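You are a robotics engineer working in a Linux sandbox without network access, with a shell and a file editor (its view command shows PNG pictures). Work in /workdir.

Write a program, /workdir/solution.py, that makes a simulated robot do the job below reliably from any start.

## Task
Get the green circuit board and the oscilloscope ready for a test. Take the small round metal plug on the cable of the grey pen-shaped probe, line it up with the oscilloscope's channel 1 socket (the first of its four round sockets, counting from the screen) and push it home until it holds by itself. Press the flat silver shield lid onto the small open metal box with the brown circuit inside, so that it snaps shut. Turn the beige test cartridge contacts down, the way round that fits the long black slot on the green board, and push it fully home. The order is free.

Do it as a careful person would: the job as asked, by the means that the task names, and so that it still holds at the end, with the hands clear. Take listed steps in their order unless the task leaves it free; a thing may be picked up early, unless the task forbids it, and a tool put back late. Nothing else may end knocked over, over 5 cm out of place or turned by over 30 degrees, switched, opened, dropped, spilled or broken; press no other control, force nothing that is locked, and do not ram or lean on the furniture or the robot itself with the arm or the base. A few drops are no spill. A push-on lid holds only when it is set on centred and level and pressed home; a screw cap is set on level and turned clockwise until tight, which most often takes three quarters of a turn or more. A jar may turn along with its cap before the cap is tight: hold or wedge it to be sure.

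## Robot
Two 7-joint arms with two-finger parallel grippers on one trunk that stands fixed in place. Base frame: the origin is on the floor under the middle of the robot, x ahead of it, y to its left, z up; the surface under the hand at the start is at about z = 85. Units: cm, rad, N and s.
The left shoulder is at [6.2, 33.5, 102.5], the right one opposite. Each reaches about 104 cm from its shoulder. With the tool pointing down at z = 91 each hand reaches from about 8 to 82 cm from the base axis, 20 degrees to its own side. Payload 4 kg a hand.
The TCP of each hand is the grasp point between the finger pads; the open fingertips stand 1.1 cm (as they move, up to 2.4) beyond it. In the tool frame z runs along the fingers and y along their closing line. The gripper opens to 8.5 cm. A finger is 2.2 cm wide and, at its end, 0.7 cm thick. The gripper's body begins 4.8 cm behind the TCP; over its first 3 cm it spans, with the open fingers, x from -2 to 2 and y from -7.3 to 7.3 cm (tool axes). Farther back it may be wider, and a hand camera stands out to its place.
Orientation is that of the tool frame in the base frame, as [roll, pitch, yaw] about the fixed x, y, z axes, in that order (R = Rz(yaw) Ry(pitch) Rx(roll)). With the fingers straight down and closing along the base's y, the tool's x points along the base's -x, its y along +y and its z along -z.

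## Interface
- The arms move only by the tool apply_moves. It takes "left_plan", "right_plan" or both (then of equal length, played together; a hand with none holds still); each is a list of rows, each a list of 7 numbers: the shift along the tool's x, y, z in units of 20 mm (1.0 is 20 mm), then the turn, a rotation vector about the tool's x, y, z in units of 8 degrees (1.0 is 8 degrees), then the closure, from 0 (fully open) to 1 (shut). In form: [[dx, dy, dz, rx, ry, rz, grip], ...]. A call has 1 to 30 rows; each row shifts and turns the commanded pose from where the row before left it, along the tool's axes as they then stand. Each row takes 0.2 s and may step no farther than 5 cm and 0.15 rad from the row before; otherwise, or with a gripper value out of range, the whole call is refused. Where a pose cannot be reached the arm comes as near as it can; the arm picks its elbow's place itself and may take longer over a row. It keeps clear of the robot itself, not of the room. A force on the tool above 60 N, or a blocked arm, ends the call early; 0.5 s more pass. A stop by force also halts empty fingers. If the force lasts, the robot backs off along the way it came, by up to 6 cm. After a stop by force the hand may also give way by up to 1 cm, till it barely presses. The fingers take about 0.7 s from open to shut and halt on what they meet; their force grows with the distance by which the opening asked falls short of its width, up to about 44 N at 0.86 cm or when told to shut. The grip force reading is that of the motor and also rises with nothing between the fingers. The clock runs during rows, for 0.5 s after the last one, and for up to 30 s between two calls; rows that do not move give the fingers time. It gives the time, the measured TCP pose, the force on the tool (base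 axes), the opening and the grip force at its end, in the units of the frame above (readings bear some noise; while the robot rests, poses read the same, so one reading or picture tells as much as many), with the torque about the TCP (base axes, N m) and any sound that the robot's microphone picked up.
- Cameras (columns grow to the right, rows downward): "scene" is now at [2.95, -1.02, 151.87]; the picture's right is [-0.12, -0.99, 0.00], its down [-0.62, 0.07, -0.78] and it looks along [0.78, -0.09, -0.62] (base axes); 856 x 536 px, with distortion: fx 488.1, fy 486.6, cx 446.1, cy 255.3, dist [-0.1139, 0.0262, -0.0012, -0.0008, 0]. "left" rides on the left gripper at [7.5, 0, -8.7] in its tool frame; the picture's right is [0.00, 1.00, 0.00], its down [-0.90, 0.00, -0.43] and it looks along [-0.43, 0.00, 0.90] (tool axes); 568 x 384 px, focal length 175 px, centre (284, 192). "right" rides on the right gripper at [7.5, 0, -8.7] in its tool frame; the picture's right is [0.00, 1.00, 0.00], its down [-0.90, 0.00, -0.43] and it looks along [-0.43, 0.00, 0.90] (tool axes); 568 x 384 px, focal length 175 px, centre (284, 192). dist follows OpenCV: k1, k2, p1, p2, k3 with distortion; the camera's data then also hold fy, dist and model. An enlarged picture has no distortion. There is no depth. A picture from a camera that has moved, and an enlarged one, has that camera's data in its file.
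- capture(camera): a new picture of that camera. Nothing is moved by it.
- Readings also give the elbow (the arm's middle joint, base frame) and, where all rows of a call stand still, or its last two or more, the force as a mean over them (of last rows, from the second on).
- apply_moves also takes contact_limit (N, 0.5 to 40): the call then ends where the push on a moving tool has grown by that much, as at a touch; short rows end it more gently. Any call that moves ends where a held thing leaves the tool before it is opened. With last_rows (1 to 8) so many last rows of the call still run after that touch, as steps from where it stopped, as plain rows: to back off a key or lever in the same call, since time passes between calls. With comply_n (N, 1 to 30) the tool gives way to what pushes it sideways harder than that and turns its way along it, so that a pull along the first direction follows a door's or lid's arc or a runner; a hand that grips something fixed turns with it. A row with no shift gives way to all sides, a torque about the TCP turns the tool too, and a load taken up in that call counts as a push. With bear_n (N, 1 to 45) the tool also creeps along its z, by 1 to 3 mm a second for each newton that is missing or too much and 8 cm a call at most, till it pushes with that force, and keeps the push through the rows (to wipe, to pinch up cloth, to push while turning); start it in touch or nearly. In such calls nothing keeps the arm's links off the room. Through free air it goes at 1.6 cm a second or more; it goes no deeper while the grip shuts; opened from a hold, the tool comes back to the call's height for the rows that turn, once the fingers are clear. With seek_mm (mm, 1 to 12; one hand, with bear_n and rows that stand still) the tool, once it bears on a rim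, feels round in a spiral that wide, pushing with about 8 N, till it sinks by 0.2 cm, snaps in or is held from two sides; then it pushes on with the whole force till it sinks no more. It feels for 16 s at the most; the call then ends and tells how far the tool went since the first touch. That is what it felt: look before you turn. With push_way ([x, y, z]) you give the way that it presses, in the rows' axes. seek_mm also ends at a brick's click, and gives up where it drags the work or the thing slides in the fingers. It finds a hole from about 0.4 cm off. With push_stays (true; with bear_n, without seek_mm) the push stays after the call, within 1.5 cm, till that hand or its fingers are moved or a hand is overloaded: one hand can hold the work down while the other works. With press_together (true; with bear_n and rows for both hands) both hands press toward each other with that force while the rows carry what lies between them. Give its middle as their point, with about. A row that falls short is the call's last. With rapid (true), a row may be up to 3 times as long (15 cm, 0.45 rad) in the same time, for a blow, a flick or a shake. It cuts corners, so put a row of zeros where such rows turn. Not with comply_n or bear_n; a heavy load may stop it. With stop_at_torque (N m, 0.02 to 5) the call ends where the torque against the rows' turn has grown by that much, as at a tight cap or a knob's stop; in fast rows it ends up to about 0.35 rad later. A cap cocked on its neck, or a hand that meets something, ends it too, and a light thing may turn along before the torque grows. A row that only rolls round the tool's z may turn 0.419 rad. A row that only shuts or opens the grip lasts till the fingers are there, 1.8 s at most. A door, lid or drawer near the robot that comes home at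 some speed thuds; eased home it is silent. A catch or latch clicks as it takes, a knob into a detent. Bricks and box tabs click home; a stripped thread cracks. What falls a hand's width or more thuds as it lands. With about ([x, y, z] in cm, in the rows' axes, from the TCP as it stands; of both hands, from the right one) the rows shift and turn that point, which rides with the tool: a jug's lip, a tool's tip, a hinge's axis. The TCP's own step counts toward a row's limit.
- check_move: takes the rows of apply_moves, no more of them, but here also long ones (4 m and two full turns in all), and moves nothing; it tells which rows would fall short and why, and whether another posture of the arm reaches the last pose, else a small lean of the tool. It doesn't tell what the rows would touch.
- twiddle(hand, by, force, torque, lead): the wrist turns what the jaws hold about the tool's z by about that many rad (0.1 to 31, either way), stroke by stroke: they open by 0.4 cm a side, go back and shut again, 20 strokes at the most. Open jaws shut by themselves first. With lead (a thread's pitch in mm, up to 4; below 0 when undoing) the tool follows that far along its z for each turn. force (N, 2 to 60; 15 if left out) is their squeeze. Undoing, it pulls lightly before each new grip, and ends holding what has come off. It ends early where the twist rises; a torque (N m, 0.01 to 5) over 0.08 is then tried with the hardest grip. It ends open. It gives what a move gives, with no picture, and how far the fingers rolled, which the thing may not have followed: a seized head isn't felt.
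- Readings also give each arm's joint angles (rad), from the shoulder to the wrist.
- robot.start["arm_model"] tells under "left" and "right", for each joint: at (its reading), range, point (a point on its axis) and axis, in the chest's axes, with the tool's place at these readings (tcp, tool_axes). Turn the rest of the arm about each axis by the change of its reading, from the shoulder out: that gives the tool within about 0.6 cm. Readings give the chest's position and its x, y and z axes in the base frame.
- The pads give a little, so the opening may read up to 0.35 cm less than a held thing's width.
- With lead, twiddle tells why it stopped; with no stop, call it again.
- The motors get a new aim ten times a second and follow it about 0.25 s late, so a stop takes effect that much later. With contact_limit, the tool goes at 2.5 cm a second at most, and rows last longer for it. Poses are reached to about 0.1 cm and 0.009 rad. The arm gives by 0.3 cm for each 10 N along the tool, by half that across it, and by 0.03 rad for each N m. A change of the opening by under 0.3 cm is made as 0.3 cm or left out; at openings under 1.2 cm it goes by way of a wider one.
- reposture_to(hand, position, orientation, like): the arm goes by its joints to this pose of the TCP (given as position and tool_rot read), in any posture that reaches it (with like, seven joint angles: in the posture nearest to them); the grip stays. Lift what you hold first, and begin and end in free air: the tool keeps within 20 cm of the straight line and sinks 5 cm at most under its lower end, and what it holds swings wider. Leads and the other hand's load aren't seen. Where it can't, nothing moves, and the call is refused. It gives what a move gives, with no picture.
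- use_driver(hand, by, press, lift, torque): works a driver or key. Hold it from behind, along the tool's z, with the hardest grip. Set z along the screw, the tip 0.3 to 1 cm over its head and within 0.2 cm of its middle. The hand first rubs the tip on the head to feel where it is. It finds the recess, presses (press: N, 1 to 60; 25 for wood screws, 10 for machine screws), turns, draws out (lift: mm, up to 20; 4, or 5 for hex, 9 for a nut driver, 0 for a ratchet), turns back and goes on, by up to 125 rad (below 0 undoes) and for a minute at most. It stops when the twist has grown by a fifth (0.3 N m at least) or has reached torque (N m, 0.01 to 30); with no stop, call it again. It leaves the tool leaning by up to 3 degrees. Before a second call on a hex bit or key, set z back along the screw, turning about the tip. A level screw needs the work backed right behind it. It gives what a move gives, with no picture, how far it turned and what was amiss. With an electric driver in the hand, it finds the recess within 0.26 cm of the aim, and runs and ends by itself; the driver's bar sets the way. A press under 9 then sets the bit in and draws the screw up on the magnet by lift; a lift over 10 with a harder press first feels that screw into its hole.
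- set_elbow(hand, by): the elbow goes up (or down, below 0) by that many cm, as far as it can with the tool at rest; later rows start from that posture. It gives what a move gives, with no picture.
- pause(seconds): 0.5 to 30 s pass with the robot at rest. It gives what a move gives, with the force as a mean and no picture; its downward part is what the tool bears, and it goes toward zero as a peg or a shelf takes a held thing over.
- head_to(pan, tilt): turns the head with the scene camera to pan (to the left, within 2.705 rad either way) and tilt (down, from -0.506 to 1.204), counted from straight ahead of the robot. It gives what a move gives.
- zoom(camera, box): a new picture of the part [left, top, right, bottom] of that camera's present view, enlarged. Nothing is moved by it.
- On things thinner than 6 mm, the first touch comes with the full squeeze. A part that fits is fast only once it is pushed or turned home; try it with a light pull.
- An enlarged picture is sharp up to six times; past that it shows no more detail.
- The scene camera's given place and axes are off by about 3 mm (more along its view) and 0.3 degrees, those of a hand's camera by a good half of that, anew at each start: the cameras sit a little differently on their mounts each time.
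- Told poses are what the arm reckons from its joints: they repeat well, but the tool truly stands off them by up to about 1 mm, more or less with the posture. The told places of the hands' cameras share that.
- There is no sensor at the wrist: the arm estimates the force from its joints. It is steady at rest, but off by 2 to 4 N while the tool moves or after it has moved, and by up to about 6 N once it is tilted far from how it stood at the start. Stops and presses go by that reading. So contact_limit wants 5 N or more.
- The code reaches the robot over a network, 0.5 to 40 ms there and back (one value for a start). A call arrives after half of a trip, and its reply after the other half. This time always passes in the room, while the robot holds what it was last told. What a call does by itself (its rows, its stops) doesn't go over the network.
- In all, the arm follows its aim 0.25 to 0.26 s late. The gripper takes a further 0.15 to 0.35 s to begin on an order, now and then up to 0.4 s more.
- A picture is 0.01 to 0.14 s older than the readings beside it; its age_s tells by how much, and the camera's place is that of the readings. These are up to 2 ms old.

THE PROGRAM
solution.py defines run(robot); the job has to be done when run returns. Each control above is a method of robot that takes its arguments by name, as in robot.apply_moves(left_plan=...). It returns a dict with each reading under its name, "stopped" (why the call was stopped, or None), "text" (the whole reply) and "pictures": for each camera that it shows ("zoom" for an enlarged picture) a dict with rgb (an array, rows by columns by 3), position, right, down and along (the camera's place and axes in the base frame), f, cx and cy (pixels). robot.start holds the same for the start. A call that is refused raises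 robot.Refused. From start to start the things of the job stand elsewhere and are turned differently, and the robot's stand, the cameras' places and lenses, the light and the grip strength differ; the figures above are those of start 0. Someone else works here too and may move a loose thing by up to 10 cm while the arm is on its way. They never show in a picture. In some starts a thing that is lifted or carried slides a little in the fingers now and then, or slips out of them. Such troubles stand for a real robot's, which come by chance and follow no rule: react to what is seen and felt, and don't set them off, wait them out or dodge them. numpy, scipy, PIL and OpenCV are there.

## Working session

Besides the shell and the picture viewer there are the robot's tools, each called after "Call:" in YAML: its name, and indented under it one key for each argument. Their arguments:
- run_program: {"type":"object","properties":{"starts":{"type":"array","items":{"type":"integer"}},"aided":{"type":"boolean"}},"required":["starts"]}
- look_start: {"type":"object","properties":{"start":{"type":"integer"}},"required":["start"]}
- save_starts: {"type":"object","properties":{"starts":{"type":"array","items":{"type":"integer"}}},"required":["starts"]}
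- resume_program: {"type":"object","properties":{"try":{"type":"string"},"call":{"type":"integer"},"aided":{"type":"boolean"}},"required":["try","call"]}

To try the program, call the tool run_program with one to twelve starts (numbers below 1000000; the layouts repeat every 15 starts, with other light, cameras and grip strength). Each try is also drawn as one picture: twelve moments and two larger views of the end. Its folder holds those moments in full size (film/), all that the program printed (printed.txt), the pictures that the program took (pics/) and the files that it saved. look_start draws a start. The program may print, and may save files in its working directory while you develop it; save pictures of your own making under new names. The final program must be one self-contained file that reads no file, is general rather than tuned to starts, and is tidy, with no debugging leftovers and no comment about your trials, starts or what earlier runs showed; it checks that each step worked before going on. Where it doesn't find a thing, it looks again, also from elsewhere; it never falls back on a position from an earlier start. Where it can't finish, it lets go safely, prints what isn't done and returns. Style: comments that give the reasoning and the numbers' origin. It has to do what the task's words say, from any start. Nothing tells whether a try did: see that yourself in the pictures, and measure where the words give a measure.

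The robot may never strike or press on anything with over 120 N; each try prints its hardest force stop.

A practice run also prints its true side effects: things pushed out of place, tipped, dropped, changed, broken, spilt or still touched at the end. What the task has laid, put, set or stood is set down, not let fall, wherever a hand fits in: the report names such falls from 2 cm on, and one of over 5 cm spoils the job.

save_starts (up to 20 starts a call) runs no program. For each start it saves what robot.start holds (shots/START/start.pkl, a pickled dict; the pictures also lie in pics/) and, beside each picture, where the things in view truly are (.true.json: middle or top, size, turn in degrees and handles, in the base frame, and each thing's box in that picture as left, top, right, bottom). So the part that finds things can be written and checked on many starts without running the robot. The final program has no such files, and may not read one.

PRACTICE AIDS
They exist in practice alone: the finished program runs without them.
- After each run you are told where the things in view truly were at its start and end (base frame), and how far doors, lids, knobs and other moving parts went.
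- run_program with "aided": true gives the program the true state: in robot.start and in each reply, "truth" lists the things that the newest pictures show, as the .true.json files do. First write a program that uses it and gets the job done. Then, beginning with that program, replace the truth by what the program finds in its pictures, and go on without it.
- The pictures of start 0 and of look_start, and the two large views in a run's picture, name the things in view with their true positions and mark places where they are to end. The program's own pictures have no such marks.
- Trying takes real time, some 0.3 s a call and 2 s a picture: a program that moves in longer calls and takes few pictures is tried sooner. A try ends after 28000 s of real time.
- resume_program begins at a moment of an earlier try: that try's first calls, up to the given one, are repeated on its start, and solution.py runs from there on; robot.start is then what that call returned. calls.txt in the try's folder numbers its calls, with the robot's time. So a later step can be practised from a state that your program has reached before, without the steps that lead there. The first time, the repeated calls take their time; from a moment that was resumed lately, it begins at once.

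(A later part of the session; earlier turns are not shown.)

Call:
run_program:
  starts: [16,17,28,19]

```text
start 16: the program ran to its end; ended at 343 s after 236 calls; force stops 0; side effects: scope is still touched; picture: runs/020_start16/film.png
truly, at the start (base frame, cm): probe plug middle [71.3, -54.0, 85.7], turned -90.0 degrees; oscilloscope middle [96.7, 7.8, 94.3], turned -90.0 degrees; modulator box middle [52.3, 31.7, 86.4], turned 60.0 degrees; circuit board middle [66.7, 5.6, 86.3], turned -90.0 degrees; scrap tin middle [48.5, -14.0, 87.0], turned -90.0 degrees; reset button middle [56.5, -1.7, 86.7], slid to -0.0 (shut 0.0, open 0.2); pulled capacitor middle [54.6, 16.8, 85.5], turned 105.0 degrees; board power switch middle [56.6, 13.3, 87.3], slid to 0.0 (shut 0.0, open 0.5); pulled capacitor middle [56.0, 19.9, 85.5], turned -56.0 degrees
truly, at the end (base frame, cm): probe plug middle [88.7, 5.9, 88.4], turned -90.0 degrees; oscilloscope middle [96.7, 7.8, 94.3], turned -90.0 degrees; modulator box middle [52.3, 31.7, 86.4], turned 60.0 degrees; circuit board middle [66.2, 5.2, 86.3], turned -90.0 degrees; volts knob middle [90.6, 1.1, 94.0], turned to 0.0 degrees (shut 0.0, open 270.0); auto button middle [91.2, -2.3, 99.2], slid to -0.0 (shut 0.0, open 0.2); timebase knob middle [90.6, -2.7, 94.0], turned to 0.0 degrees (shut 0.0, open 270.0); frequency button middle [91.1, 22.0, 98.4], slid to -0.0 (shut 0.0, open 0.2); run stop button middle [91.2, -5.7, 99.2], slid to -0.0 (shut 0.0, open 0.2); peak volts button middle [91.1, 22.0, 96.4], slid to -0.0 (shut 0.0, open 0.2); trigger level knob middle [90.6, -6.2, 94.0], turned to 135.0 degrees (shut 0.0, open 270.0); trace up button middle [91.1, 22.0, 94.4], slid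 to -0.0 (shut 0.0, open 0.2); trace down button middle [91.1, 22.0, 92.4], slid to -0.0 (shut 0.0, open 0.2); oscilloscope power button middle [91.2, 20.6, 88.0], slid to -0.0 (shut 0.0, open 0.2); wound wire tangle middle [87.1, -12.9, 90.0], turned -90.0 degrees; clear tip cover middle [83.8, -11.4, 85.8], turned -90.0 degrees
truly, parts that move: reset button slides from 0 (shut) to 2 (open) mm: -0 at the start, -0 to -0 on the way, -0 at the end; board power switch slides from 0 (shut) to 5 (open) mm: 0 at the start, 0 to 0 on the way, 0 at the end; channel switch slides from 0 (shut) to 4 (open) mm: 0 at the start, 0 to 0 on the way, 0 at the end; output button slides from 0 (shut) to 2 (open) mm: -0 at the start, -0 to -0 on the way, -0 at the end; voltage dial turns from 0 (shut) to 270 (open) degrees: 0 at the start, 0 to 0 on the way, 0 at the end; extractor switch turns from 0 (shut) to 24 (open) degrees: -0 at the start, -0 to -0 on the way, -0 at the end; oscilloscope power button slides from 0 (shut) to 2 (open) mm: -0 at the start, -0 to -0 on the way, -0 at the end; volts knob turns from 0 (shut) to 270 (open) degrees: 0 at the start, 0 to 0 on the way, 0 at the end
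24] F [-11.4  -2.9   1.9] left [ 0.4 -0.6 22.7]
281.4 probe plug (0.06, np.float64(0.0)) before [-0.46  0.05 -0.11] after [ 0.1   0.04 -0.02 -0.13  0.55 -0.36] F [-10.5  -2.7   1.8] left [ 0.6 -0.3 22.1]
286.6 probe plug (-0.06, np.float64(0.0)) before [-0.48 -0.05 -0.03] after [ 0.07 -0.11 -0.07 -0.21  0.38 -0.04] F [-10.9  -2.6   1.4] left [ 0.5 -0.5 22.1]
291.8 probe plug (0.12, np.float64(0.0)) before [-0.44  0.08 -0.02] after [ 0.08  0.1  -0.05 -0.21  0.26 -0.16] F [-11.1  -3.7   1.6] left [ 0.4 -0.6 22.3]
296.9 probe plug (-0.12, np.float64(0.0)) before [-0.47 -0.12  0.03] after [ 0.09 -0.06 -0.02 -0.21  0.55 -0.16] F [-9.2 -1.6  1. ] left [ 0.5 -0.6 22.1]
302.1 probe plug (0.2, np.float64(0.0)) before [-0.45  0.16  0.02] after [ 0.09  0.18 -0.01 -0.21  0.72 -0.44] F [-8.3 -2.4  1.1] left [ 0.5 -0.9 22.1]
307.2 probe plug (-0.2, np.float64(0.0)) before [-0.48 -0.21 -0.02] after [ 0.09 -0.24 -0.03 -0.21  0.38 -0.16] F [-11.8  -3.1   2. ] left [ 0.7 -0.4 22.2]
309.9 grip right plug v24 moved(tool axes) [ 0.01  0.   -0.01] [-0.02  0.05  0.01] match 0.84 1 open 1.48
311.0 grip right plug v25 moved(tool axes) [-0. -0.  0.] [ 0.04 -0.02 -0.03] match 0.95 1 open 1.48
314.5 lined up: call 222 [-0.33  0.01 -0.01 -0.04 -0.04 -0.07] twist -27 strain 0.85
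315.8    push right [ 0.06  0.04  0.03 -0.04 -0.04 -0.07] F [-0.7 -0.1  0.1] T [ 0.11 -0.26 -0.06]
317.2    push right [ 0.09  0.07  0.1  -0.12  0.24 -0.27] F [-9.2 -2.3  2.2] T [ 0.16 -0.13 -0.13]
318.1    push right [ 0.1   0.09  0.1   0.04  0.47 -0.04] F [-12.2  -3.6   2.7] T [ 0.06 -0.03 -0.2 ]
319.2    eased [0.07 0.19 0.17 0.08 0.36 0.46] F [ 0.2 -0.6 -0.2]
330.0   call 227 STOP stopped in row 2 (right hand): it sank and bears again, or is held from two sides; the commanded pose is now the measured one ['stopped in row 2 (right hand): it sank and bears again, or is held from two sides; the commanded pose is now the measured one']
331.3    push right [ 0.61 -0.05 -0.36 -2.19  1.22  0.36] F [-12.3  -4.    1.4] T [ 0.28 -0.25 -0.08]
332.6    push right [ 0.7  -0.04 -0.35 -2.28  1.39  0.51] F [-17.6  -4.7   2.7] T [ 0.25 -0.18 -0.14]
334.0   call 230   ['heard: snap']
334.0    push right [ 1.15 -0.03 -0.39 -2.28  1.39  0.51] F [-16.3  -4.1   2.3] T [ 0.03 -0.05 -0.14]
335.1    eased [ 1.16 -0.03 -0.4  -2.27  1.34  0.4 ] F [-4.2 -1.1  0.2]
335.1 grip right plug v26 moved(tool axes) [ 0.15  0.01 -0.21] [ 0.03  8.52 -0.02] match 0.79 37 open 1.48
335.1    HOME by sight plug [ 1.09 -0.01  0.29 -2.24 -7.18  0.6 ]

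start 17: the program ran to its end; ended at 240 s after 168 calls; force stops 0; side effects: main board was pushed out of place; black wire was pushed out of place; red wire was pushed out of place; white wire was pushed out of place; picture: runs/020_start17/film.png
truly, at the start (base frame, cm): probe plug middle [71.3, -59.0, 85.7], turned -90.0 degrees; oscilloscope middle [96.7, 2.8, 94.3], turned -90.0 degrees; modulator box middle [63.5, 29.4, 86.4], turned -178.0 degrees; circuit board middle [66.7, 0.6, 86.3], turned -90.0 degrees; scrap tin middle [48.5, -19.0, 87.0], turned -90.0 degrees; reset button middle [56.5, -6.7, 86.7], slid to -0.0 (shut 0.0, open 0.2); board power switch middle [56.6, 8.3, 87.3], slid to 0.0 (shut 0.0, open 0.5)
truly, at the end (base frame, cm): probe plug middle [71.4, -59.1, 85.8], turned -90.0 degrees; oscilloscope middle [96.7, 2.8, 94.3], turned -90.0 degrees; modulator box middle [63.5, 29.4, 86.4], turned -178.0 degrees; circuit board middle [39.4, -0.6, 86.2], turned 169.0 degrees; flux brush middle [59.8, -66.0, 86.0], turned 0.0 degrees; solder wick spool middle [75.0, -55.5, 85.4], turned -90.0 degrees; insulating tape middle [76.0, -66.0, 85.9], turned -90.0 degrees; cotton swab middle [67.4, -71.6, 85.2], turned -71.0 degrees; auto button middle [91.1, -7.3, 99.2], slid to -0.0 (shut 0.0, open 0.2); cotton swab middle [68.8, -72.0, 85.2], turned -78.0 degrees; frequency button middle [91.1, 17.0, 98.4], slid to -0.0 (shut 0.0, open 0.2); cotton swab middle [70.2, -72.6, 85.2], turned -87.0 degrees; volts knob middle [90.5, -3.9, 94.0], turned to 0.0 degrees (shut 0.0, open 270.0); new capacitor middle [80.1, -58.5, 85.5], turned 180.0 degrees; new capacitor middle [80.2, -55.8, 85.5], turned 162.0 degrees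; peak volts button middle [91.1, 17.0, 96.4], slid to -0.0 (shut 0.0, open 0.2)
truly, parts that move: reset button slides from 0 (shut) to 2 (open) mm: -0 at the start, -0 to -0 on the way, -0 at the end; board power switch slides from 0 (shut) to 5 (open) mm: 0 at the start, 0 to 0 on the way, 0 at the end; voltage dial turns from 0 (shut) to 270 (open) degrees: 0 at the start, 0 to 0 on the way, 0 at the end; extractor switch turns from 0 (shut) to 24 (open) degrees: -0 at the start, -0 to -0 on the way, -0 at the end; output button slides from 0 (shut) to 2 (open) mm: -0 at the start, -0 to -0 on the way, -0 at the end; auto button slides from 0 (shut) to 2 (open) mm: -0 at the start, -0 to -0 on the way, -0 at the end; run stop button slides from 0 (shut) to 2 (open) mm: -0 at the start, -0 to -0 on the way, -0 at the end; volts knob turns from 0 (shut) to 270 (open) degrees: 0 at the start, 0 to 0 on the way, 0 at the end
-0.74] F [-5.2 -2.9 26.6] T [-0.34  0.32  0.05]
164.5    push right [-0.67  0.13 -0.06 -0.28 -0.34 -0.85] F [-5.3 -3.9 29.3] T [-0.32  0.32  0.05]
Traceback (most recent call last):
  File "solution.py", line 1083, in run
    try: step()
         ~~~~^^
  File "solution.py", line 864, in seat_cartridge
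    self.insert(right, mouth(slot), -Z, 0.17, 0.86, 30)
    ~~~~~~~~~~~^^^^^^^^^^^^^^^^^^^^^^^^^^^^^^^^^^^^^^^^
  File "solution.py", line 1076, in insert
    _ins(self, hand, shift(o) @ target, way, entered, home, force)
    ~~~~^^^^^^^^^^^^^^^^^^^^^^^^^^^^^^^^^^^^^^^^^^^^^^^^^^^^^^^^^^
  File "solution.py", line 771, in insert
    raise Trouble(f"the {hand.load.name} did not go home")
<run_path>.Trouble: the cartridge did not go home

175.7   call 132 STOP stopped in row 5 (right hand): the force on the tool changed by as much as was asked; the commanded pose now lies on the row's line, as far along as the tool got []
178.7 locate socket head [89.5  0.5  0. ] 0.81
182.1 locate plug head [ 69.9 -58.8   2. ] 0.92
191.0 locate plug v15 [ 70.5 -59.1   2. ] 0.90
191.0 measure plug v16 [ 70.53 -59.08  85.78  -0.01] match [0.93]
192.7 measure plug v17 [ 70.5  -59.05  85.79   0.07] match [0.95]
196.7 seize plug call 145 opening 1.48 grip 32.6 F [0.1 1.6 1.4] off centre -0.04
197.8 grip right plug v18 moved(tool axes) [-0.38 -0.    0.79] [ 0.05  6.02 -0.05] match 0.81 37 open 1.48
208.5 locate socket v19 [89.9  0.9  0. ] 0.60
208.5 measure socket v20 [89.89  0.86 88.23 -0.1 ] match [0.9]
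221.1   call 158 STOP stopped in row 9 (left hand): the force on the tool changed by as much as was asked; the commanded pose now lies on the row's line, as far along as the tool got []
Traceback (most recent call last):
  File "solution.py", line 1083, in run
    try: step()
         ~~~~^^
  File "solution.py", line 907, in connect_plug
    self.go(hand, mouth(socket) @ shift(-3, 0, 2) @ inv(hand.grip), 1.5)
    ~~~~~~~^^^^^^^^^^^^^^^^^^^^^^^^^^^^^^^^^^^^^^^^^^^^^^^^^^^^^^^^^^^^^
  File "solution.py", line 584, in go
    raise Trouble(f"the {hand.name} hand cannot reach {place(goal).round()}")
<run_path>.Trouble: the right hand cannot reach [83.  1. 93.]

225.8   call 161 STOP stopped in row 1 (left hand): the arm was blocked (hand on the other arm); the commanded pose is now the measured one []
237.0   call 166 STOP stopped in row 9 (right hand): the force on the tool changed by as much as was asked; the commanded pose now lies on the row's line, as far along as the tool got []

start 28: the program ran to its end; ended at 384 s after 250 calls; force stops 0; side effects: main board was pushed out of place; black wire was pushed out of place; scope is still touched; probe plug does not stay where it was left; picture: runs/020_start28/film.png
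truly, at the start (base frame, cm): probe plug middle [71.3, -54.0, 85.7], turned -90.0 degrees; oscilloscope middle [96.7, 7.8, 94.3], turned -90.0 degrees; modulator box middle [59.2, 32.5, 86.4], turned -175.0 degrees; circuit board middle [71.4, 6.0, 86.3], turned 2.0 degrees; scrap tin middle [48.5, -14.0, 87.0], turned -90.0 degrees; power connector middle [51.0, 14.4, 86.2], turned -166.0 degrees
truly, at the end (base frame, cm): probe plug middle [87.1, 5.6, 86.3], turned -106.0 degrees; oscilloscope middle [96.7, 7.7, 94.3], turned -90.0 degrees; modulator box middle [59.2, 32.5, 86.4], turned -175.0 degrees; circuit board middle [40.4, -1.1, 87.6], turned 147.0 degrees; volts knob middle [90.5, 1.0, 94.0], turned to 0.0 degrees (shut 0.0, open 270.0); auto button middle [91.1, -2.4, 99.2], slid to -0.0 (shut 0.0, open 0.2); frequency button middle [91.1, 21.9, 98.4], slid to -0.0 (shut 0.0, open 0.2); timebase knob middle [90.6, -2.8, 94.0], turned to 0.0 degrees (shut 0.0, open 270.0); peak volts button middle [91.1, 21.9, 96.4], slid to -0.0 (shut 0.0, open 0.2); run stop button middle [91.1, -5.8, 99.2], slid to -0.0 (shut 0.0, open 0.2); trace up button middle [91.1, 21.9, 94.4], slid to -0.0 (shut 0.0, open 0.2); trigger level knob middle [90.6, -6.3, 94.0], turned to 135.0 degrees (shut 0.0, open 270.0); trace down button middle [91.1, 21.9, 92.4], slid to -0.0 (shut 0.0, open 0.2); oscilloscope power button middle [91.1, 20.6, 88.0], slid to -0.0 (shut 0.0, open 0.2); wound wire tangle middle [87.1, -12.9, 90.0], turned -90.0 degrees; clear tip cover middle [83.8, -11.4, 85.8], turned -90.0 degrees
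truly, parts that move: output button slides from 0 (shut) to 2 (open) mm: -0 at the start, -0 to -0 on the way, -0 at the end; voltage dial turns from 0 (shut) to 270 (open) degrees: 0 at the start, 0 to 0 on the way, 0 at the end; extractor switch turns from 0 (shut) to 24 (open) degrees: -0 at the start, -0 to -0 on the way, -0 at the end; auto button slides from 0 (shut) to 2 (open) mm: -0 at the start, -0 to -0 on the way, -0 at the end; run stop button slides from 0 (shut) to 2 (open) mm: -0 at the start, -0 to -0 on the way, -0 at the end; volts knob turns from 0 (shut) to 270 (open) degrees: 0 at the start, 0 to 0 on the way, 0 at the end; timebase knob turns from 0 (shut) to 270 (open) degrees: 0 at the start, 0 to 0 on the way, 0 at the end; board power switch slides from 0 (shut) to 5 (open) mm: 0 at the start, 0 to 0 on the way, 0 at the end
ved(tool axes) [-0.01 -0.    0.01] [ 0.05  0.1  -0.04] match 0.91 37 open 1.48
344.5 lined up: call 231 [-0.34 -0.01  0.06  0.23 -0.35  0.08] twist -27 strain 0.96
345.6    push right [ 0.12  0.02  0.04  0.23 -0.24  0.08] F [ 0.  -0.6 -0.7] T [-0.24  0.18 -0.08]
346.8    push right [ 0.2   0.01  0.06  0.14  0.05 -0.11] F [-6.3 -0.7  0.7] T [-0.39  0.22 -0.34]
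347.9    push right [ 0.21  0.01  0.04  0.01  0.39 -0.22] F [-11.4  -1.6   1.8] T [-0.45  0.32 -0.43]
349.1    eased [ 0.2   0.02  0.04  0.01  0.45 -0.22] F [-2.6  0.7  0.4]
366.0   call 236   ['right hand out of reach, approached as far as the arm can: row 2 (row 2: joint 4, 5 at its end (1 is at the shoulder); short by 0.0 cm and 0.0 rad)']
367.0   call 237   ['right hand out of reach, approached as far as the arm can: row 2 (row 2: joint 4 at its end (1 is at the shoulder); short by 0.4 cm and 0.0 rad)']
367.0    push right [ 0.69 -0.03 -0.43 -0.48  0.85 -0.12] F [-4.3  0.7 -1.9] T [-0.23  0.32 -0.27]
368.1    push right [ 0.7  -0.04 -0.43 -0.49  0.96 -0.12] F [-9.8  0.3 -0.8] T [-0.25  0.44 -0.29]
368.9   call 239   ['right hand out of reach, approached as far as the arm can: row 1 (row 1: joint 4 at its end (1 is at the shoulder); short by 0.4 cm and 0.0 rad)']
368.9    push right [ 0.7  -0.03 -0.43 -0.4   0.96 -0.04] F [-9.7  0.4 -0.9] T [-0.25  0.42 -0.3 ]
370.1    push right [ 0.78 -0.05 -0.44 -0.04  0.97 -0.09] F [-17.2  -0.4   0.2] T [-0.33  0.3  -0.41]
370.8   call 241   ['right hand out of reach, approached as far as the arm can: row 1 (row 1: joint 4 at its end (1 is at the shoulder); short by 0.4 cm and 0.0 rad)']
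370.8    push right [ 0.78 -0.05 -0.44 -0.04  0.97 -0.09] F [-17.2  -0.5   0.2] T [-0.34  0.32 -0.41]
371.9    push right [ 1.13 -0.06 -0.44 -0.09  0.56  0.27] F [-16.1   0.4   0.5] T [-0.36  0.21 -0.28]
372.7   call 243   ['right hand out of reach, approached as far as the arm can: row 1 (row 1: joint 4 at its end (1 is at the shoulder); short by 0.4 cm and 0.0 rad)']
372.7    push right [ 1.14 -0.06 -0.45 -0.09  0.56  0.27] F [-16.    0.3   0.6] T [-0.35  0.21 -0.29]
373.8   call 244   ['heard: snap']
373.8    push right [ 1.32 -0.07 -0.45 -0.04  0.22  0.31] F [-19.3  -2.    1.1] T [-0.16  0.23 -0.08]
376.0   call 245   ['heard: pop']
376.0    eased [-0.34 -0.51 -0.32  0.36 -0.81  0.48] F [-0.1  0.7  0.8]
376.0 grip right plug v25 moved(tool axes) [ 0.01 -0.01 -0.02] [ 0.13 -0.32 -0.11] match 0.91 37 open 1.48
376.0    HOME by sight plug [-0.35 -0.49 -0.32  0.38 -0.49  0.65]

start 19: the program ran to its end; ended at 368 s after 249 calls; force stops 0; side effects: none; picture: runs/020_start19/film.png
truly, at the start (base frame, cm): probe plug middle [71.3, -54.0, 85.7], turned -90.0 degrees; oscilloscope middle [96.7, 7.8, 94.3], turned -90.0 degrees; modulator box middle [47.4, 6.1, 86.4], turned 178.0 degrees; circuit board middle [75.7, 7.9, 86.3], turned 6.0 degrees; scrap tin middle [48.5, -14.0, 87.0], turned -90.0 degrees; power connector middle [54.7, 14.6, 86.2], turned -161.0 degrees; pulled capacitor middle [56.0, 19.9, 85.5], turned -56.0 degrees
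truly, at the end (base frame, cm): probe plug middle [71.4, -54.0, 85.8], turned -90.0 degrees; oscilloscope middle [96.7, 7.8, 94.3], turned -90.0 degrees; modulator box middle [47.4, 6.1, 86.4], turned 178.0 degrees; circuit board middle [75.6, 7.9, 86.3], turned 6.0 degrees; flux brush middle [59.8, -61.0, 86.0], turned 0.0 degrees; solder wick spool middle [75.0, -50.5, 85.4], turned -90.0 degrees; insulating tape middle [76.0, -61.0, 85.9], turned -90.0 degrees; cotton swab middle [67.4, -66.6, 85.2], turned -71.0 degrees; auto button middle [91.1, -2.3, 99.2], slid to -0.0 (shut 0.0, open 0.2); cotton swab middle [68.8, -67.0, 85.2], turned -78.0 degrees; frequency button middle [91.1, 22.0, 98.4], slid to -0.0 (shut 0.0, open 0.2); cotton swab middle [70.2, -67.6, 85.2], turned -87.0 degrees; volts knob middle [90.5, 1.1, 94.0], turned to 0.0 degrees (shut 0.0, open 270.0); new capacitor middle [80.1, -53.5, 85.5], turned 180.0 degrees; oscilloscope probe middle [67.7, -38.6, 85.5], turned -3.0 degrees; peak volts button middle [91.1, 22.0, 96.4], slid to -0.0 (shut 0.0, open 0.2)
truly, parts that move: output button slides from 0 (shut) to 2 (open) mm: -0 at the start, -0 to -0 on the way, -0 at the end; voltage dial turns from 0 (shut) to 270 (open) degrees: 0 at the start, 0 to 0 on the way, 0 at the end; extractor switch turns from 0 (shut) to 24 (open) degrees: -0 at the start, -0 to -0 on the way, -0 at the end; trace down button slides from 0 (shut) to 2 (open) mm: -0 at the start, -0 to -0 on the way, -0 at the end; trace up button slides from 0 (shut) to 2 (open) mm: -0 at the start, -0 to -0 on the way, -0 at the end; board power switch slides from 0 (shut) to 5 (open) mm: 0 at the start, 0 to 0 on the way, 0 at the end; auto button slides from 0 (shut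) to 2 (open) mm: -0 at the start, -0 to -0 on the way, -0 at the end; run stop button slides from 0 (shut) to 2 (open) mm: -0 at the start, -0 to -0 on the way, -0 at the end
-0.2)) before [-0.44  0.03 -0.17] after [ 0.01  0.13 -0.16 -0.26  0.18 -0.22] F [-12.7  -2.4   1.5] left [ 2.3  2.5 28.8]
305.4 probe plug (-0.06, np.float64(-0.2)) before [-0.43 -0.05 -0.31] after [ 0.02  0.03 -0.26  0.1   0.58  0.05] F [-10.9  -3.2   1. ] left [ 2.   2.7 28.9]
310.5 probe plug (0.12, np.float64(-0.2)) before [-0.46  0.14 -0.17] after [ 0.02  0.22 -0.19 -0.18  0.29 -0.02] F [-10.5  -2.8   2.7] left [ 2.   2.7 29. ]
315.6 probe plug (-0.12, np.float64(-0.2)) before [-0.46 -0.15 -0.27] after [ 0.03 -0.1  -0.16  0.06  0.58 -0.57] F [-11.1  -5.1   3.1] left [ 2.2  2.6 28.8]
320.7 probe plug (0.2, np.float64(-0.2)) before [-0.41  0.19 -0.23] after [ 0.04  0.2  -0.17  0.06  0.46 -0.17] F [-13.5  -4.2   1.8] left [ 2.2  2.6 29. ]
325.7 probe plug (-0.2, np.float64(-0.2)) before [-0.46 -0.19 -0.21] after [ 0.02 -0.16 -0.14 -0.41  0.29 -0.27] F [-10.5  -4.9   3.3] left [ 2.2  2.7 29.1]
328.4 grip right plug v23 moved(tool axes) [-0.27 -0.02  0.5 ] [-0.15  4.66  0.08] match 0.93 37 open 1.48
332.0 grip right plug v24 moved(tool axes) [ 0.02  0.   -0.04] [-0.05 -0.12  0.04] match 0.86 37 open 1.48
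337.9 lined up: call 235 [-0.3  -0.    0.06 -0.17  0.17 -0.27] twist -27 strain 0.94
339.2    push right [ 0.11  0.01  0.05 -0.17  0.17 -0.15] F [ 0.6 -0.4  0.4] T [ 0.1  -0.21  0.04]
340.5    push right [ 0.18  0.02  0.07 -0.21  0.05  0.04] F [-6.8 -2.1  1.3] T [-0.12 -0.03 -0.15]
341.6    push right [ 0.19  0.03  0.07 -0.26  0.28 -0.12] F [-10.5  -3.    2. ] T [-0.1   0.05 -0.16]
342.8    eased [ 0.18  0.01  0.11 -0.3   0.17 -0.15] F [-2.7 -1.5 -1.1]
Traceback (most recent call last):
  File "solution.py", line 1083, in run
    try: step()
         ~~~~^^
  File "solution.py", line 911, in connect_plug
    self.insert(hand, mouth(socket), socket[:3, 0], 0.35, 1.25, 30)
    ~~~~~~~~~~~^^^^^^^^^^^^^^^^^^^^^^^^^^^^^^^^^^^^^^^^^^^^^^^^^^^^
  File "solution.py", line 1076, in insert
    _ins(self, hand, shift(o) @ target, way, entered, home, force)
    ~~~~^^^^^^^^^^^^^^^^^^^^^^^^^^^^^^^^^^^^^^^^^^^^^^^^^^^^^^^^^^
  File "solution.py", line 771, in insert
    raise Trouble(f"the {hand.load.name} did not go home")
<run_path>.Trouble: the plug did not go home

353.5   call 242 STOP stopped in row 1 (left hand): the arm was blocked; the commanded pose is now the measured one []
365.1   call 247 STOP stopped in row 8 (right hand): the force on the tool changed by as much as was asked; the commanded pose now lies on the row's line, as far along as the tool got []
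```

```bash
cd /workdir && for s in 16 17 28 19; do echo == $s; sed 's/np.float64//g; s/  */ /g' runs/020_start$s/printed.txt | grep -E "camera|cartridge|slot|push|eased|lined|STOP|heard" | awk '/locate plug|measure plug|grip right plug/{exit} {print}' | awk '/seize plug/{exit}{print}' | cut -c1-150 | sed -n '1,2p;8,48p' | awk '/left hand\): the force/{exit}{print}'; done
```

```text
== 16
 5.8 camera left [ 0.19 0.01 -0.25] match 1.00
 14.5 camera right [-0.17 -0.04 0.26] match 1.00
 42.9 grip left cartridge v6 moved(tool axes) [0.03 0. 0.03] [ 0.09 0.03 -0.08] match 0.95 1 open 7.2
 42.9 locate slot head [60.4 5.5 2. ] 0.85
 54.7 grip left cartridge v7 moved(tool axes) [-0. -0. -0.] [0.02 0.22 0.07] match 0.88 1 open 7.2
 56.4 grip left cartridge v8 moved(tool axes) [-0.01 -0. 0.01] [ 0.01 -0.45 -0.06] match 0.90 1 open 7.2
 61.8 seize cartridge call 43 opening 1.4 grip 29.7 F [-1.7 0.7 3.2] off centre 0.09
 64.7 grip right cartridge v9 moved(tool axes) [ 0.13 -0. -0.24] [ 0. 0.55 -0.09] match 0.92 1 open 1.4
 78.4 locate slot v10 [60.2 4.8 0. ] 0.87
 78.4 measure slot v11 [60.29 4.78 87.22 -1.03] match [1.]
 80.5 grip right cartridge v12 moved(tool axes) [ 0.03 0. -0. ] [-0.06 0.83 -0.05] match 0.84 1 open 1.4
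 84.0 lined up: call 59 [ 0.28 0.04 -0.02 -0.03 -0.16 -0.09] twist 54 strain 0.82
 87.9 probe cartridge (0, 0) before [ 0.49 -0.04 -0.03] after [ 0.16 0. -0.04 -0.03 -0.16 -0.38] F [-1.5 -1.8 11. ] left 
 93.0 probe cartridge (0, 0.06) before [0.38 0.01 0.02] after [-0.01 0.11 0.04 -0.03 -0.04 -0.03] F [-0.4 0.4 7.5] left 
 98.2 probe cartridge (0, -0.06) before [ 0.42 0.01 -0.05] after [-0. 0.08 0.01 -0.01 0.25 0.02] F [-2.9 -0.4 8.2] left 
103.3 probe cartridge (0, 0.12) before [0.52 0.03 0.11] after [-0. 0.09 0.06 0.52 -0.39 -0.44] F [-0.6 -0.1 7.9] left 
108.5 probe cartridge (0, -0.12) before [ 0.51 0.03 -0.06] after [-0.03 0.04 0.01 -0.01 0.25 0.08] F [-1.8 -0.2 9. ] left 
113.6 probe cartridge (0, 0.2) before [0.4 0.05 0.21] after [ 0.15 0.09 0.16 0.08 -0.16 -0.55] F [-2.1 -1.5 9.4] left 
118.8 probe cartridge (0, -0.2) before [ 0.51 0.02 -0.26] after [ 0.18 0.01 -0.28 0.02 -0.16 -0.55] F [-2.5 -1.9 9.9] left 
123.9 probe cartridge (0.1, (0.0)) before [0.41 0.02 0.01] after [-0. 0.06 0.01 -0.03 -0.09 0.14] F [-0.2 -1.5 7.8] left 
129.0 probe cartridge (-0.1, (0.0)) before [ 0.45 -0.09 0.01] after [-0.01 0.02 0.01 -0.03 -0.16 -0.15] F [-1.5 -1.2 7.9] left 
134.2 probe cartridge (0.2, (0.0)) before [ 0.49 0.15 -0.07] after [ 0.19 0.23 -0.04 0.08 -0.16 -0.38] F [-1.4 -2.5 9.3] left 
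139.3 probe cartridge (-0.2, (0.0)) before [ 0.42 -0.16 0.01] after [-0. -0.09 0.02 -0.03 -0.16 -0.15] F [-2.3 -1.2 8. ] left 
144.5 probe cartridge (0.32, (0.0)) before [0.45 0.37 0.06] after [ 0.15 0.39 0.02 0.08 -0.16 -0.38] F [-2.4 -1.8 9.5] left 
149.9 probe cartridge (-0.32, (0.0)) before [ 0.4 -0.33 -0.01] after [ 0.18 -0.3 -0.08 0.54 -0.11 -0.26] F [-2. -1.7 9.4] left 
152.7 grip right cartridge v13 moved(tool axes) [-0.01 -0. -0.01] [ 0.07 -0.32 -0.01] match 0.91 1 open 1.4
153.8 grip right cartridge v14 moved(tool axes) [-0.03 -0. -0.01] [ 0.09 -0.36 -0.04] match 0.86 1 open 1.4
157.5 lined up: call 118 [ 0.31 -0.02 0.05 0.13 -0.12 0.31] twist 54 strain 0.82
158.9 push right [ 0.09 -0.12 0.02 0.12 -0.24 0.42] F [-1. 0.1 4.6] T [ 0.12 -0.32 0.08]
160.0 push right [ 0.03 -0.08 0.02 0.07 -0.18 0.37] F [-1.1 -0.1 6.9] T [ 0.11 -0.22 0.06]
161.1 push right [ 0.01 -0.08 0.02 0.07 -0.18 0.37] F [-1.5 -0.5 8.5] T [ 0.13 -0.22 0.07]
162.1 push right [-0.02 -0.08 0.01 0.12 -0.29 0.37] F [-1.7 -0.6 10.1] T [ 0.09 -0.2 0.06]
163.2 eased [-0.01 -0.08 0. 0.12 -0.24 0.42] F [0.3 1.1 1.5]
181.7 push right [-0.23 -0.4 0.5 -0.97 -1.09 0.03] F [ 0.8 2.8 12.1] T [-0.26 -0.31 -0.04]
183.0 push right [-0.23 -0.41 0.49 -0.97 -1.09 0.03] F [-1.1 2.1 16.9] T [-0.28 -0.2 -0.06]
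184.4 call 127 ['heard: snap']
184.4 push right [-0.7 -0.41 0.48 -0.86 -1.1 -0.14] F [-1.6 1.5 17.5] T [-0.25 -0.21 0.11]
185.5 eased [-0.7 -0.39 0.48 -0.86 -1.04 -0.37] F [0.4 3.6 8.7]
185.5 grip right cartridge v15 moved(tool axes) [0.05 0. 0. ] [-0.06 -0.54 -0.12] match 0.91 1 open 1.4
185.5 HOME by sight cartridge [-0.7 -0.39 0.47 -0.74 -1.1 0.17]
== 17
 5.8 camera left [ 0.04 -0.09 0.07] match 0.95
 14.4 camera right [-0.19 -0.08 0.22] match 1.00
 41.8 grip left cartridge v6 moved(tool axes) [-0.01 0. 0.01] [-0. 0.22 0.06] match 0.90 1 open 7.2
 41.8 locate slot head [59.7 -0.4 0. ] 0.88
 53.4 grip left cartridge v7 moved(tool axes) [-0.02 -0.01 0.01] [ 0.05 -0.17 -0.04] match 0.89 1 open 7.2
 55.0 grip left cartridge v8 moved(tool axes) [-0.01 0. 0.01] [-0.01 -0.22 -0.01] match 0.90 1 open 7.2
 60.2 seize cartridge call 43 opening 1.41 grip 32.8 F [0.8 3.9 2.3] off centre 0.01
 62.9 grip right cartridge v9 moved(tool axes) [ 0.01 -0.01 -0.18] [-0.22 0.52 -0.16] match 0.89 1 open 1.41
 76.2 locate slot v10 [60.1 -0.2 0. ] 0.92
 76.2 measure slot v11 [60.15 -0.2 87.17 -0.81] match [1.]
 78.4 grip right cartridge v12 moved(tool axes) [-0. -0.01 0. ] [ 0.19 0.44 -0.02] match 0.91 1 open 1.41
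 82.0 lined up: call 59 [ 0.28 -0.01 0.02 -0.07 0.16 0.01] twist 57 strain 0.71
 85.8 probe cartridge (0, 0) before [ 0.43 0.05 -0.08] after [-0.01 0.07 -0.04 -0.03 -0.07 -0.34] F [-2.2 -1.7 8.7] left 
 90.8 probe cartridge (0, 0.06) before [ 0.5 -0.01 0.08] after [ 0. 0.07 -0.02 -0.07 -0.53 -0.16] F [-0.3 -1.1 7.9] left 
 95.8 probe cartridge (0, -0.06) before [ 0.41 0.05 -0.07] after [ 0. 0.05 -0.02 -0.03 -0.08 -0.39] F [-1.8 -1.1 8.4] left 
100.8 probe cartridge (0, 0.12) before [ 0.41 -0.06 0.15] after [ 0.2 -0.06 0.12 -0.05 -0.25 0.18] F [-2.2 -1.2 9.8] left 
105.9 probe cartridge (0, -0.12) before [ 0.45 -0.06 -0.15] after [ 0.18 -0.09 -0.15 -0.14 0.05 -0.05] F [-3.1 -1.9 9.2] left 
110.9 probe cartridge (0, 0.2) before [ 0.46 -0.05 0.26] after [ 0.17 0.06 0.12 -0.15 -0.14 -0.28] F [-1.9 -1.6 8. ] left 
115.9 probe cartridge (0, -0.2) before [ 0.44 0.01 -0.25] after [ 0.18 -0.01 -0.28 -0.05 -0.31 -0.39] F [-1. -1.7 9.7] left 
120.9 probe cartridge (0.1, (0.0)) before [0.38 0.1 0.08] after [-0.01 0.12 0. 0.36 -0.13 -0.16] F [-1.8 -1.4 8.6] left 
126.0 probe cartridge (-0.1, (0.0)) before [ 0.42 -0.11 0.02] after [-0.58 -0.09 -0.02 -0.14 0.05 -0.05] F [0.1 0.5 0.5] left 
131.0 probe cartridge (0.2, (0.0)) before [ 0.47 0.22 -0.05] after [ 0. 0.12 -0.01 0.25 -0.07 0.06] F [-1. -2.9 7.8] left 
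136.0 probe cartridge (-0.2, (0.0)) before [ 0.42 -0.24 -0.02] after [ 0.14 -0.23 -0.02 -0.09 -0.07 0.12] F [-2.4 -1.5 10.1] left 
141.0 probe cartridge (0.32, (0.0)) before [0.46 0.34 0.02] after [-0.57 0.28 0.01 -0.14 0.05 -0.05] F [-0.9 1.6 -0.2] left 
142.3 call 107 ['heard: snap']
146.0 probe cartridge (-0.32, (0.0)) before [ 0.36 -0.4 0.03] after [-0.54 -0.41 -0.01 0.2 -0.08 0.12] F [-1.2 0.3 2.5] left 
148.9 grip right cartridge v13 moved(tool axes) [-0.02 0. -0.04] [ 0.01 -1.7 -0.01] match 0.84 1 open 1.41
149.9 grip right cartridge v14 moved(tool axes) [-0.01 -0. -0.01] [ 0.02 -0.13 -0. ] match 0.88 1 open 1.41
153.4 lined up: call 118 [ 0.33 -0. 0.03 0.22 0.01 0.07] twist 57 strain 0.68
154.7 push right [-0.09 -0.03 0.02 0.28 0.01 0.01] F [ 0.6 0.6 -0.3] T [-0.2 -0.02 0.08]
156.0 push right [-0.42 0.03 0.02 -0.01 0. -0.05] F [0.8 1.7 0.4] T [-0.27 0.1 0.11]
157.3 push right [-0.43 0.05 0.02 -0.06 0.07 -0.45] F [-0.7 0.2 6.4] T [-0.2 0.17 0.11]
158.4 push right [-0.43 0.05 0.02 -0.17 0.07 -0.45] F [-1.6 -0.5 10.3] T [-0.23 0.23 0.11]
159.7 push right [-0.53 0.05 -0.01 -0.28 0.18 -0.51] F [-3.3 -2.8 14. ] T [-0.17 0.36 0.05]
161.0 push right [-0.63 0.05 -0.01 -0.29 0.07 -0.51] F [-4.5 -2.8 18. ] T [-0.29 0.25 0.05]
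162.3 push right [-0.63 0.06 -0.03 -0.31 -0.11 -0.51] F [-4.1 -2.1 21.6] T [-0.36 0.25 0.03]
163.6 push right [-0.66 0.11 -0.05 -0.19 -0.11 -0.74] F [-5.2 -2.9 26.6] T [-0.34 0.32 0.05]
164.5 push right [-0.67 0.13 -0.06 -0.28 -0.34 -0.85] F [-5.3 -3.9 29.3] T [-0.32 0.32 0.05]
 File "solution.py", line 864, in seat_cartridge
 self.insert(right, mouth(slot), -Z, 0.17, 0.86, 30)
<run_path>.Trouble: the cartridge did not go home
175.7 call 132 STOP stopped in row 5 (right hand): the force on the tool changed by as much as was asked; the commanded pose now lies on the row's lin
== 28
 5.8 camera left [0.03 0.01 0.35] match 1.00
 14.5 camera right [ 0.03 -0.08 -0.17] match 1.00
 43.0 grip left cartridge v6 moved(tool axes) [ 0.02 0. -0.02] [-0.18 0.59 0.28] match 0.90 1 open 7.2
 43.0 locate slot head [72. -0.7 90. ] 0.87
 57.2 grip left cartridge v7 moved(tool axes) [ 0.01 -0. -0.01] [ 0.02 0.18 -0.05] match 0.94 1 open 7.2
 59.1 grip left cartridge v8 moved(tool axes) [-0. 0. 0.] [-0.03 -0.14 -0.01] match 0.94 1 open 7.2
 64.5 seize cartridge call 43 opening 1.4 grip 35.6 F [ 2.7 -1. 0.2] off centre 0.00
 67.1 grip right cartridge v9 moved(tool axes) [-0.1 0.02 0.16] [-0.18 0.52 0.21] match 0.83 1 open 1.4
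 81.3 locate slot v10 [72.2 -0.6 92. ] 0.82
 81.3 measure slot v11 [72.34 -0.52 87.15 90.45] match [1.]
 83.7 grip right cartridge v12 moved(tool axes) [ 0.16 -0.02 -0.38] [ 0.1 -0.58 -0.18] match 0.84 1 open 1.4
 87.7 lined up: call 59 [ 0.29 -0.05 0.02 0.04 0.44 0.18] twist -26 strain 0.90
 91.5 probe cartridge (0, 0) before [ 0.47 -0.02 -0.03] after [ 0.09 -0.03 0.01 -0. 0.16 0.06] F [-1.9 0.5 5.8] left 
 96.8 probe cartridge (0, 0.06) before [ 0.35 -0.01 0.03] after [ 0.08 -0.05 0.03 -0.02 0.22 0.06] F [ 0.1 -2.7 7.5] left 
102.0 probe cartridge (0, -0.06) before [ 0.49 0.02 -0.11] after [ 0.09 -0.06 0.01 -0.07 -0.01 0.35] F [-2.5 -3.2 8. ] left 
107.2 probe cartridge (0, 0.12) before [0.49 0.08 0.15] after [ 0.23 0.01 0.19 -0. 0.16 0.18] F [-1.7 -0.3 9. ] left 
112.4 probe cartridge (0, -0.12) before [ 0.42 0. -0.12] after [ 0.08 -0.05 -0.01 0.4 0.16 0.47] F [-1.5 -1.3 6.5] left 
117.9 probe cartridge (0, 0.2) before [0.47 0.04 0.2 ] after [ 0.27 -0. 0.22 -0.07 -0.01 0.18] F [-1.2 -0.9 8.1] left 
123.1 probe cartridge (0, -0.2) before [ 0.52 -0.06 -0.23] after [ 0.25 -0.03 -0.22 -0.05 -0.13 0.24] F [-0.3 0.3 10.8] left 
128.3 probe cartridge (0.1, (-0.03)) before [ 0.41 0.12 -0.06] after [ 0.06 -0.06 0.02 0.41 0.11 0.24] F [1.6 0.7 7. ] left 
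133.5 probe cartridge (-0.1, (-0.03)) before [ 0.51 -0.12 -0.06] after [ 0.23 -0.17 -0.02 -0.07 -0.01 0.18] F [-0.9 -0.5 10.2] left 
138.7 probe cartridge (0.2, (-0.03)) before [ 0.48 0.22 -0.06] after [-0.56 0.23 -0.03 -0.1 0.11 0.06] F [-1.4 -0.9 0.7] left 
143.9 probe cartridge (-0.2, (-0.03)) before [ 0.45 -0.18 -0.04] after [ 0.24 -0.22 -0.04 0.27 -0.24 0.35] F [-3.3 -0.5 10.7] left 
149.1 probe cartridge (0.32, (-0.03)) before [ 0.49 0.3 -0.06] after [ 0.26 0.31 -0.07 -0.23 -0.29 0.24] F [-0.1 0.6 7.9] left 
154.3 probe cartridge (-0.32, (-0.03)) before [ 0.49 -0.29 -0.01] after [ 0.24 -0.37 0.01 0.14 0.05 0.18] F [-1.4 -2.4 8.4] left 
157.0 grip right cartridge v13 moved(tool axes) [0.05 0.02 0.36] [ 0.01 -7.72 0.22] match 0.87 37 open 1.4
161.6 grip right cartridge v14 moved(tool axes) [0.17 0. 0.01] [0.05 2.09 0.04] match 0.88 1 open 1.4
165.3 lined up: call 118 [ 0.35 0.06 0.05 0.17 0.02 -0.35] twist -26 strain 0.77
166.6 push right [ 0.12 0. 0.04 0.17 0.02 -0.23] F [-0.6 -0.6 3.5] T [-0.23 0.24 -0.05]
167.8 push right [ 0.12 0. 0.04 0.17 0.02 -0.23] F [-1.4 -1. 6.9] T [-0.26 0.31 -0.06]
168.9 push right [ 0.12 0. 0.03 0.21 -0.09 -0.23] F [-1.9 -1.2 9.2] T [-0.28 0.37 -0.03]
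169.9 push right [ 0.12 -0.01 0.02 0.21 -0.09 -0.23] F [-2.4 -1.4 11.3] T [-0.29 0.44 -0.03]
171.2 eased [ 0.12 -0.02 0.01 0.17 0.02 -0.23] F [-0.8 -0.6 1.7]
181.8 call 124 STOP stopped in row 2 (right hand): it sank and bears again, or is held from two sides; the commanded pose is now the measured one ['st
183.1 push right [-0.38 0.3 0.26 0.18 -0.8 1.08] F [-0.4 -2.6 5.8] T [ 0.1 0.42 -0.03]
184.5 push right [-0.38 0.29 0.25 0.22 -0.91 1.08] F [-1.3 -3.1 10.2] T [ 0.08 0.54 -0.1 ]
185.8 push right [-0.4 0.28 0.25 0.22 -0.91 1.26] F [-2.9 -3.8 13.3] T [ 0.05 0.55 -0.1 ]
187.2 push right [-0.48 0.25 0.24 0.17 -0.91 1.48] F [-4.7 -4.6 17.6] T [ 0. 0.54 -0.08]
188.5 push right [-0.69 0.2 0.23 0.17 -0.91 1.54] F [-1.6 -3.6 19.2] T [-0.08 0.69 -0.11]
189.8 push right [-0.7 0.19 0.22 0.25 -1.12 1.54] F [-2.6 -4. 23.5] T [-0.08 0.76 -0.12]
191.0 push right [-0.7 0.17 0.21 0.29 -1.07 1.66] F [-3.7 -4.5 26.7] T [-0.07 0.78 -0.1 ]
191.9 push right [-0.73 0.09 0.19 0.21 -1.17 1.77] F [-3.7 -4.7 28.5] T [-0.07 0.8 -0.11]
192.9 push right [-0.75 0.03 0.18 0.2 -1.12 1.94] F [-3.1 -5.2 29.4] T [-0.11 0.76 -0.09]
== 19
 5.8 camera left [ 0.08 -0.14 -0.21] match 0.98
 14.4 camera right [ 0.09 -0.09 0.35] match 1.00
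 42.0 grip left cartridge v6 moved(tool axes) [-0. 0. -0.] [-0.22 0.22 0.11] match 0.92 1 open 7.2
 42.0 locate slot head [77. 1.7 96. ] 0.87
 56.3 grip left cartridge v7 moved(tool axes) [ 0.01 -0.01 -0.02] [ 0.06 0.31 -0.05] match 0.95 1 open 7.2
 58.2 grip left cartridge v8 moved(tool axes) [-0.01 -0. 0.01] [-0.06 0.09 -0.01] match 0.92 1 open 7.2
 63.4 seize cartridge call 43 opening 1.4 grip 28.6 F [1.6 0.6 2.5] off centre -0.07
 66.1 grip right cartridge v9 moved(tool axes) [-0.56 -0.02 -0.03] [ -0. -11.64 0. ] match 0.87 37 open 1.4
 82.7 locate slot v10 [77.1 1.4 96. ] 0.84
 82.7 measure slot v11 [77.08 1.48 87.26 95.28] match [0.68]
 85.0 grip right cartridge v12 moved(tool axes) [0.37 0.03 0.11] [-0.06 8.15 0.1 ] match 0.87 1 open 1.4
 88.4 lined up: call 59 [ 0.32 0.07 -0.03 0.03 -0.18 -0.2 ] twist -21 strain 0.83
 92.2 probe cartridge (0, 0) before [ 0.49 -0.04 -0. ] after [-0.37 -0.01 -0.01 -0.05 0.08 0.26] F [0.4 1.3 5.1] left 
 97.4 probe cartridge (0, 0.06) before [0.44 0.05 0. ] after [-0.17 -0.01 0.07 0.01 0.18 -0.2 ] F [-0.9 -2. 3. ] left 
102.5 probe cartridge (0, -0.06) before [0.48 0.01 0. ] after [-0.16 -0.01 -0.06 0.01 0.18 -0.2 ] F [0.1 1.7 4.1] left 
107.6 probe cartridge (0, 0.12) before [ 0.42 -0. 0.12] after [-0.16 -0.05 0.13 0.03 -0.18 0.31] F [ 0. -0.2 4.9] left 
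112.7 probe cartridge (0, -0.12) before [ 0.46 -0.02 -0.1 ] after [-0.16 -0.01 -0.18 0.09 0.03 -0.03] F [-0.9 -0.9 4. ] left 
117.7 probe cartridge (0, 0.2) before [ 0.47 -0. 0.21] after [-0.16 0.01 0.24 0.12 -0.03 -0.03] F [-1.1 0.7 4.1] left 
122.8 probe cartridge (0, -0.2) before [ 0.42 -0. -0.12] after [-0.16 0.03 -0.11 0.07 0.08 -0.2 ] F [-0.8 -0.9 4.3] left 
127.9 probe cartridge (0.1, (0.0)) before [0.44 0.07 0.01] after [-0.28 0.19 0.01 -0.02 0.03 0.37] F [-1.9 -1.6 3.5] left 
132.9 probe cartridge (-0.1, (0.0)) before [ 0.4 -0.08 -0.03] after [-0.36 -0.15 -0.01 -0.01 -0.34 0.32] F [1.4 0.7 2.5] left 
138.0 probe cartridge (0.2, (0.0)) before [0.43 0.22 0.03] after [-0.17 0.2 0.06 -0.05 0.08 -0.09] F [-0.2 -1.2 4.6] left 
143.1 probe cartridge (-0.2, (0.0)) before [ 0.49 -0.21 0.02] after [-0.16 -0.18 -0.04 -0.05 0.08 -0.09] F [-0.5 -0.3 2.3] left 
148.2 probe cartridge (0.32, (0.0)) before [ 0.48 0.34 -0.09] after [-0.15 0.29 -0.02 -0.04 -0.29 0.09] F [ 0.9 -1. 5.2] left 
153.5 probe cartridge (-0.32, (0.0)) before [ 0.44 -0.32 -0.02] after [-0.36 -0.35 -0. -0.05 0.08 -0.03] F [-0.4 0.5 2.3] left 
156.3 grip right cartridge v13 moved(tool axes) [0.65 0.01 0.39] [ 0.06 4.82 -0.14] match 0.87 37 open 1.4
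160.2 grip right cartridge v14 moved(tool axes) [ 0.37 -0. 0.23] [-0. 0.75 0.02] match 0.87 37 open 1.4
166.9 lined up: call 118 [ 0.36 0.01 -0.03 0.14 -0.03 0.1 ] twist -21 strain 0.92
168.2 push right [-0.04 -0.03 0.01 0.14 -0.03 0.1 ] F [-0.6 0.3 -0.8] T [0.31 0.08 0.12]
169.5 push right [-0.46 -0. -0.02 0.14 -0.03 0.1 ] F [ 0.4 -0.2 -0.7] T [0.41 0.23 0.13]
170.8 push right [-0.48 -0.01 -0.02 0.14 -0.03 0.1 ] F [-0.1 -0.6 3. ] T [0.36 0.28 0.19]
172.2 push right [-0.48 -0.02 -0.02 0.14 -0.03 0.15] F [-0.9 -1.1 7. ] T [0.34 0.37 0.19]
173.3 push right [-0.48 -0.03 -0.02 0.16 -0.09 0.27] F [-1.3 -1.3 8.9] T [0.33 0.42 0.2 ]
174.2 push right [-0.48 -0.04 -0.02 0.16 -0.09 0.27] F [-1.9 -1.5 10.9] T [0.28 0.43 0.19]
175.6 push right [-0.49 -0.07 -0.01 -0.3 -0.09 0.27] F [-1.6 -1.1 15.1] T [0.11 0.33 0.07]
176.9 push right [-0.5 -0.12 -0.01 -0.22 -0.3 0.56] F [-1.2 -0.3 17.1] T [0.07 0.31 0.04]
178.2 push right [-0.61 -0.33 -0.03 -0.23 -0.4 0.84] F [ 0.4 0.3 19.8] T [0.07 0.25 0.07]
179.6 push right [-0.72 -0.5 -0.02 -0.27 -0.45 1.36] F [ 2.9 0.2 21.8] T [0.17 0.12 0.12]
180.9 push right [-0.82 -0.64 -0.04 -0.27 -0.45 1.53] F [ 4.2 0.2 23.5] T [0.14 0.13 0.12]
182.0 push right [-0.92 -0.81 -0.04 -0.22 -0.56 1.88] F [ 5.4 0.5 25.1] T [0.15 0.1 0.12]
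183.1 push right [-0.97 -0.85 -0.05 -0.18 -0.66 2.05] F [ 6.6 0.6 27. ] T [0.12 0.01 0.14]
184.0 push right [-1.07 -0.95 -0.04 -0.18 -0.66 2.16] F [ 7.3 0.8 27.4] T [0.15 0.02 0.14]
184.9 push right [-1.15 -1.03 -0.05 -0.18 -0.66 2.28] F [ 8.3 0.7 27.5] T [ 0.12 -0.02 0.15]
```

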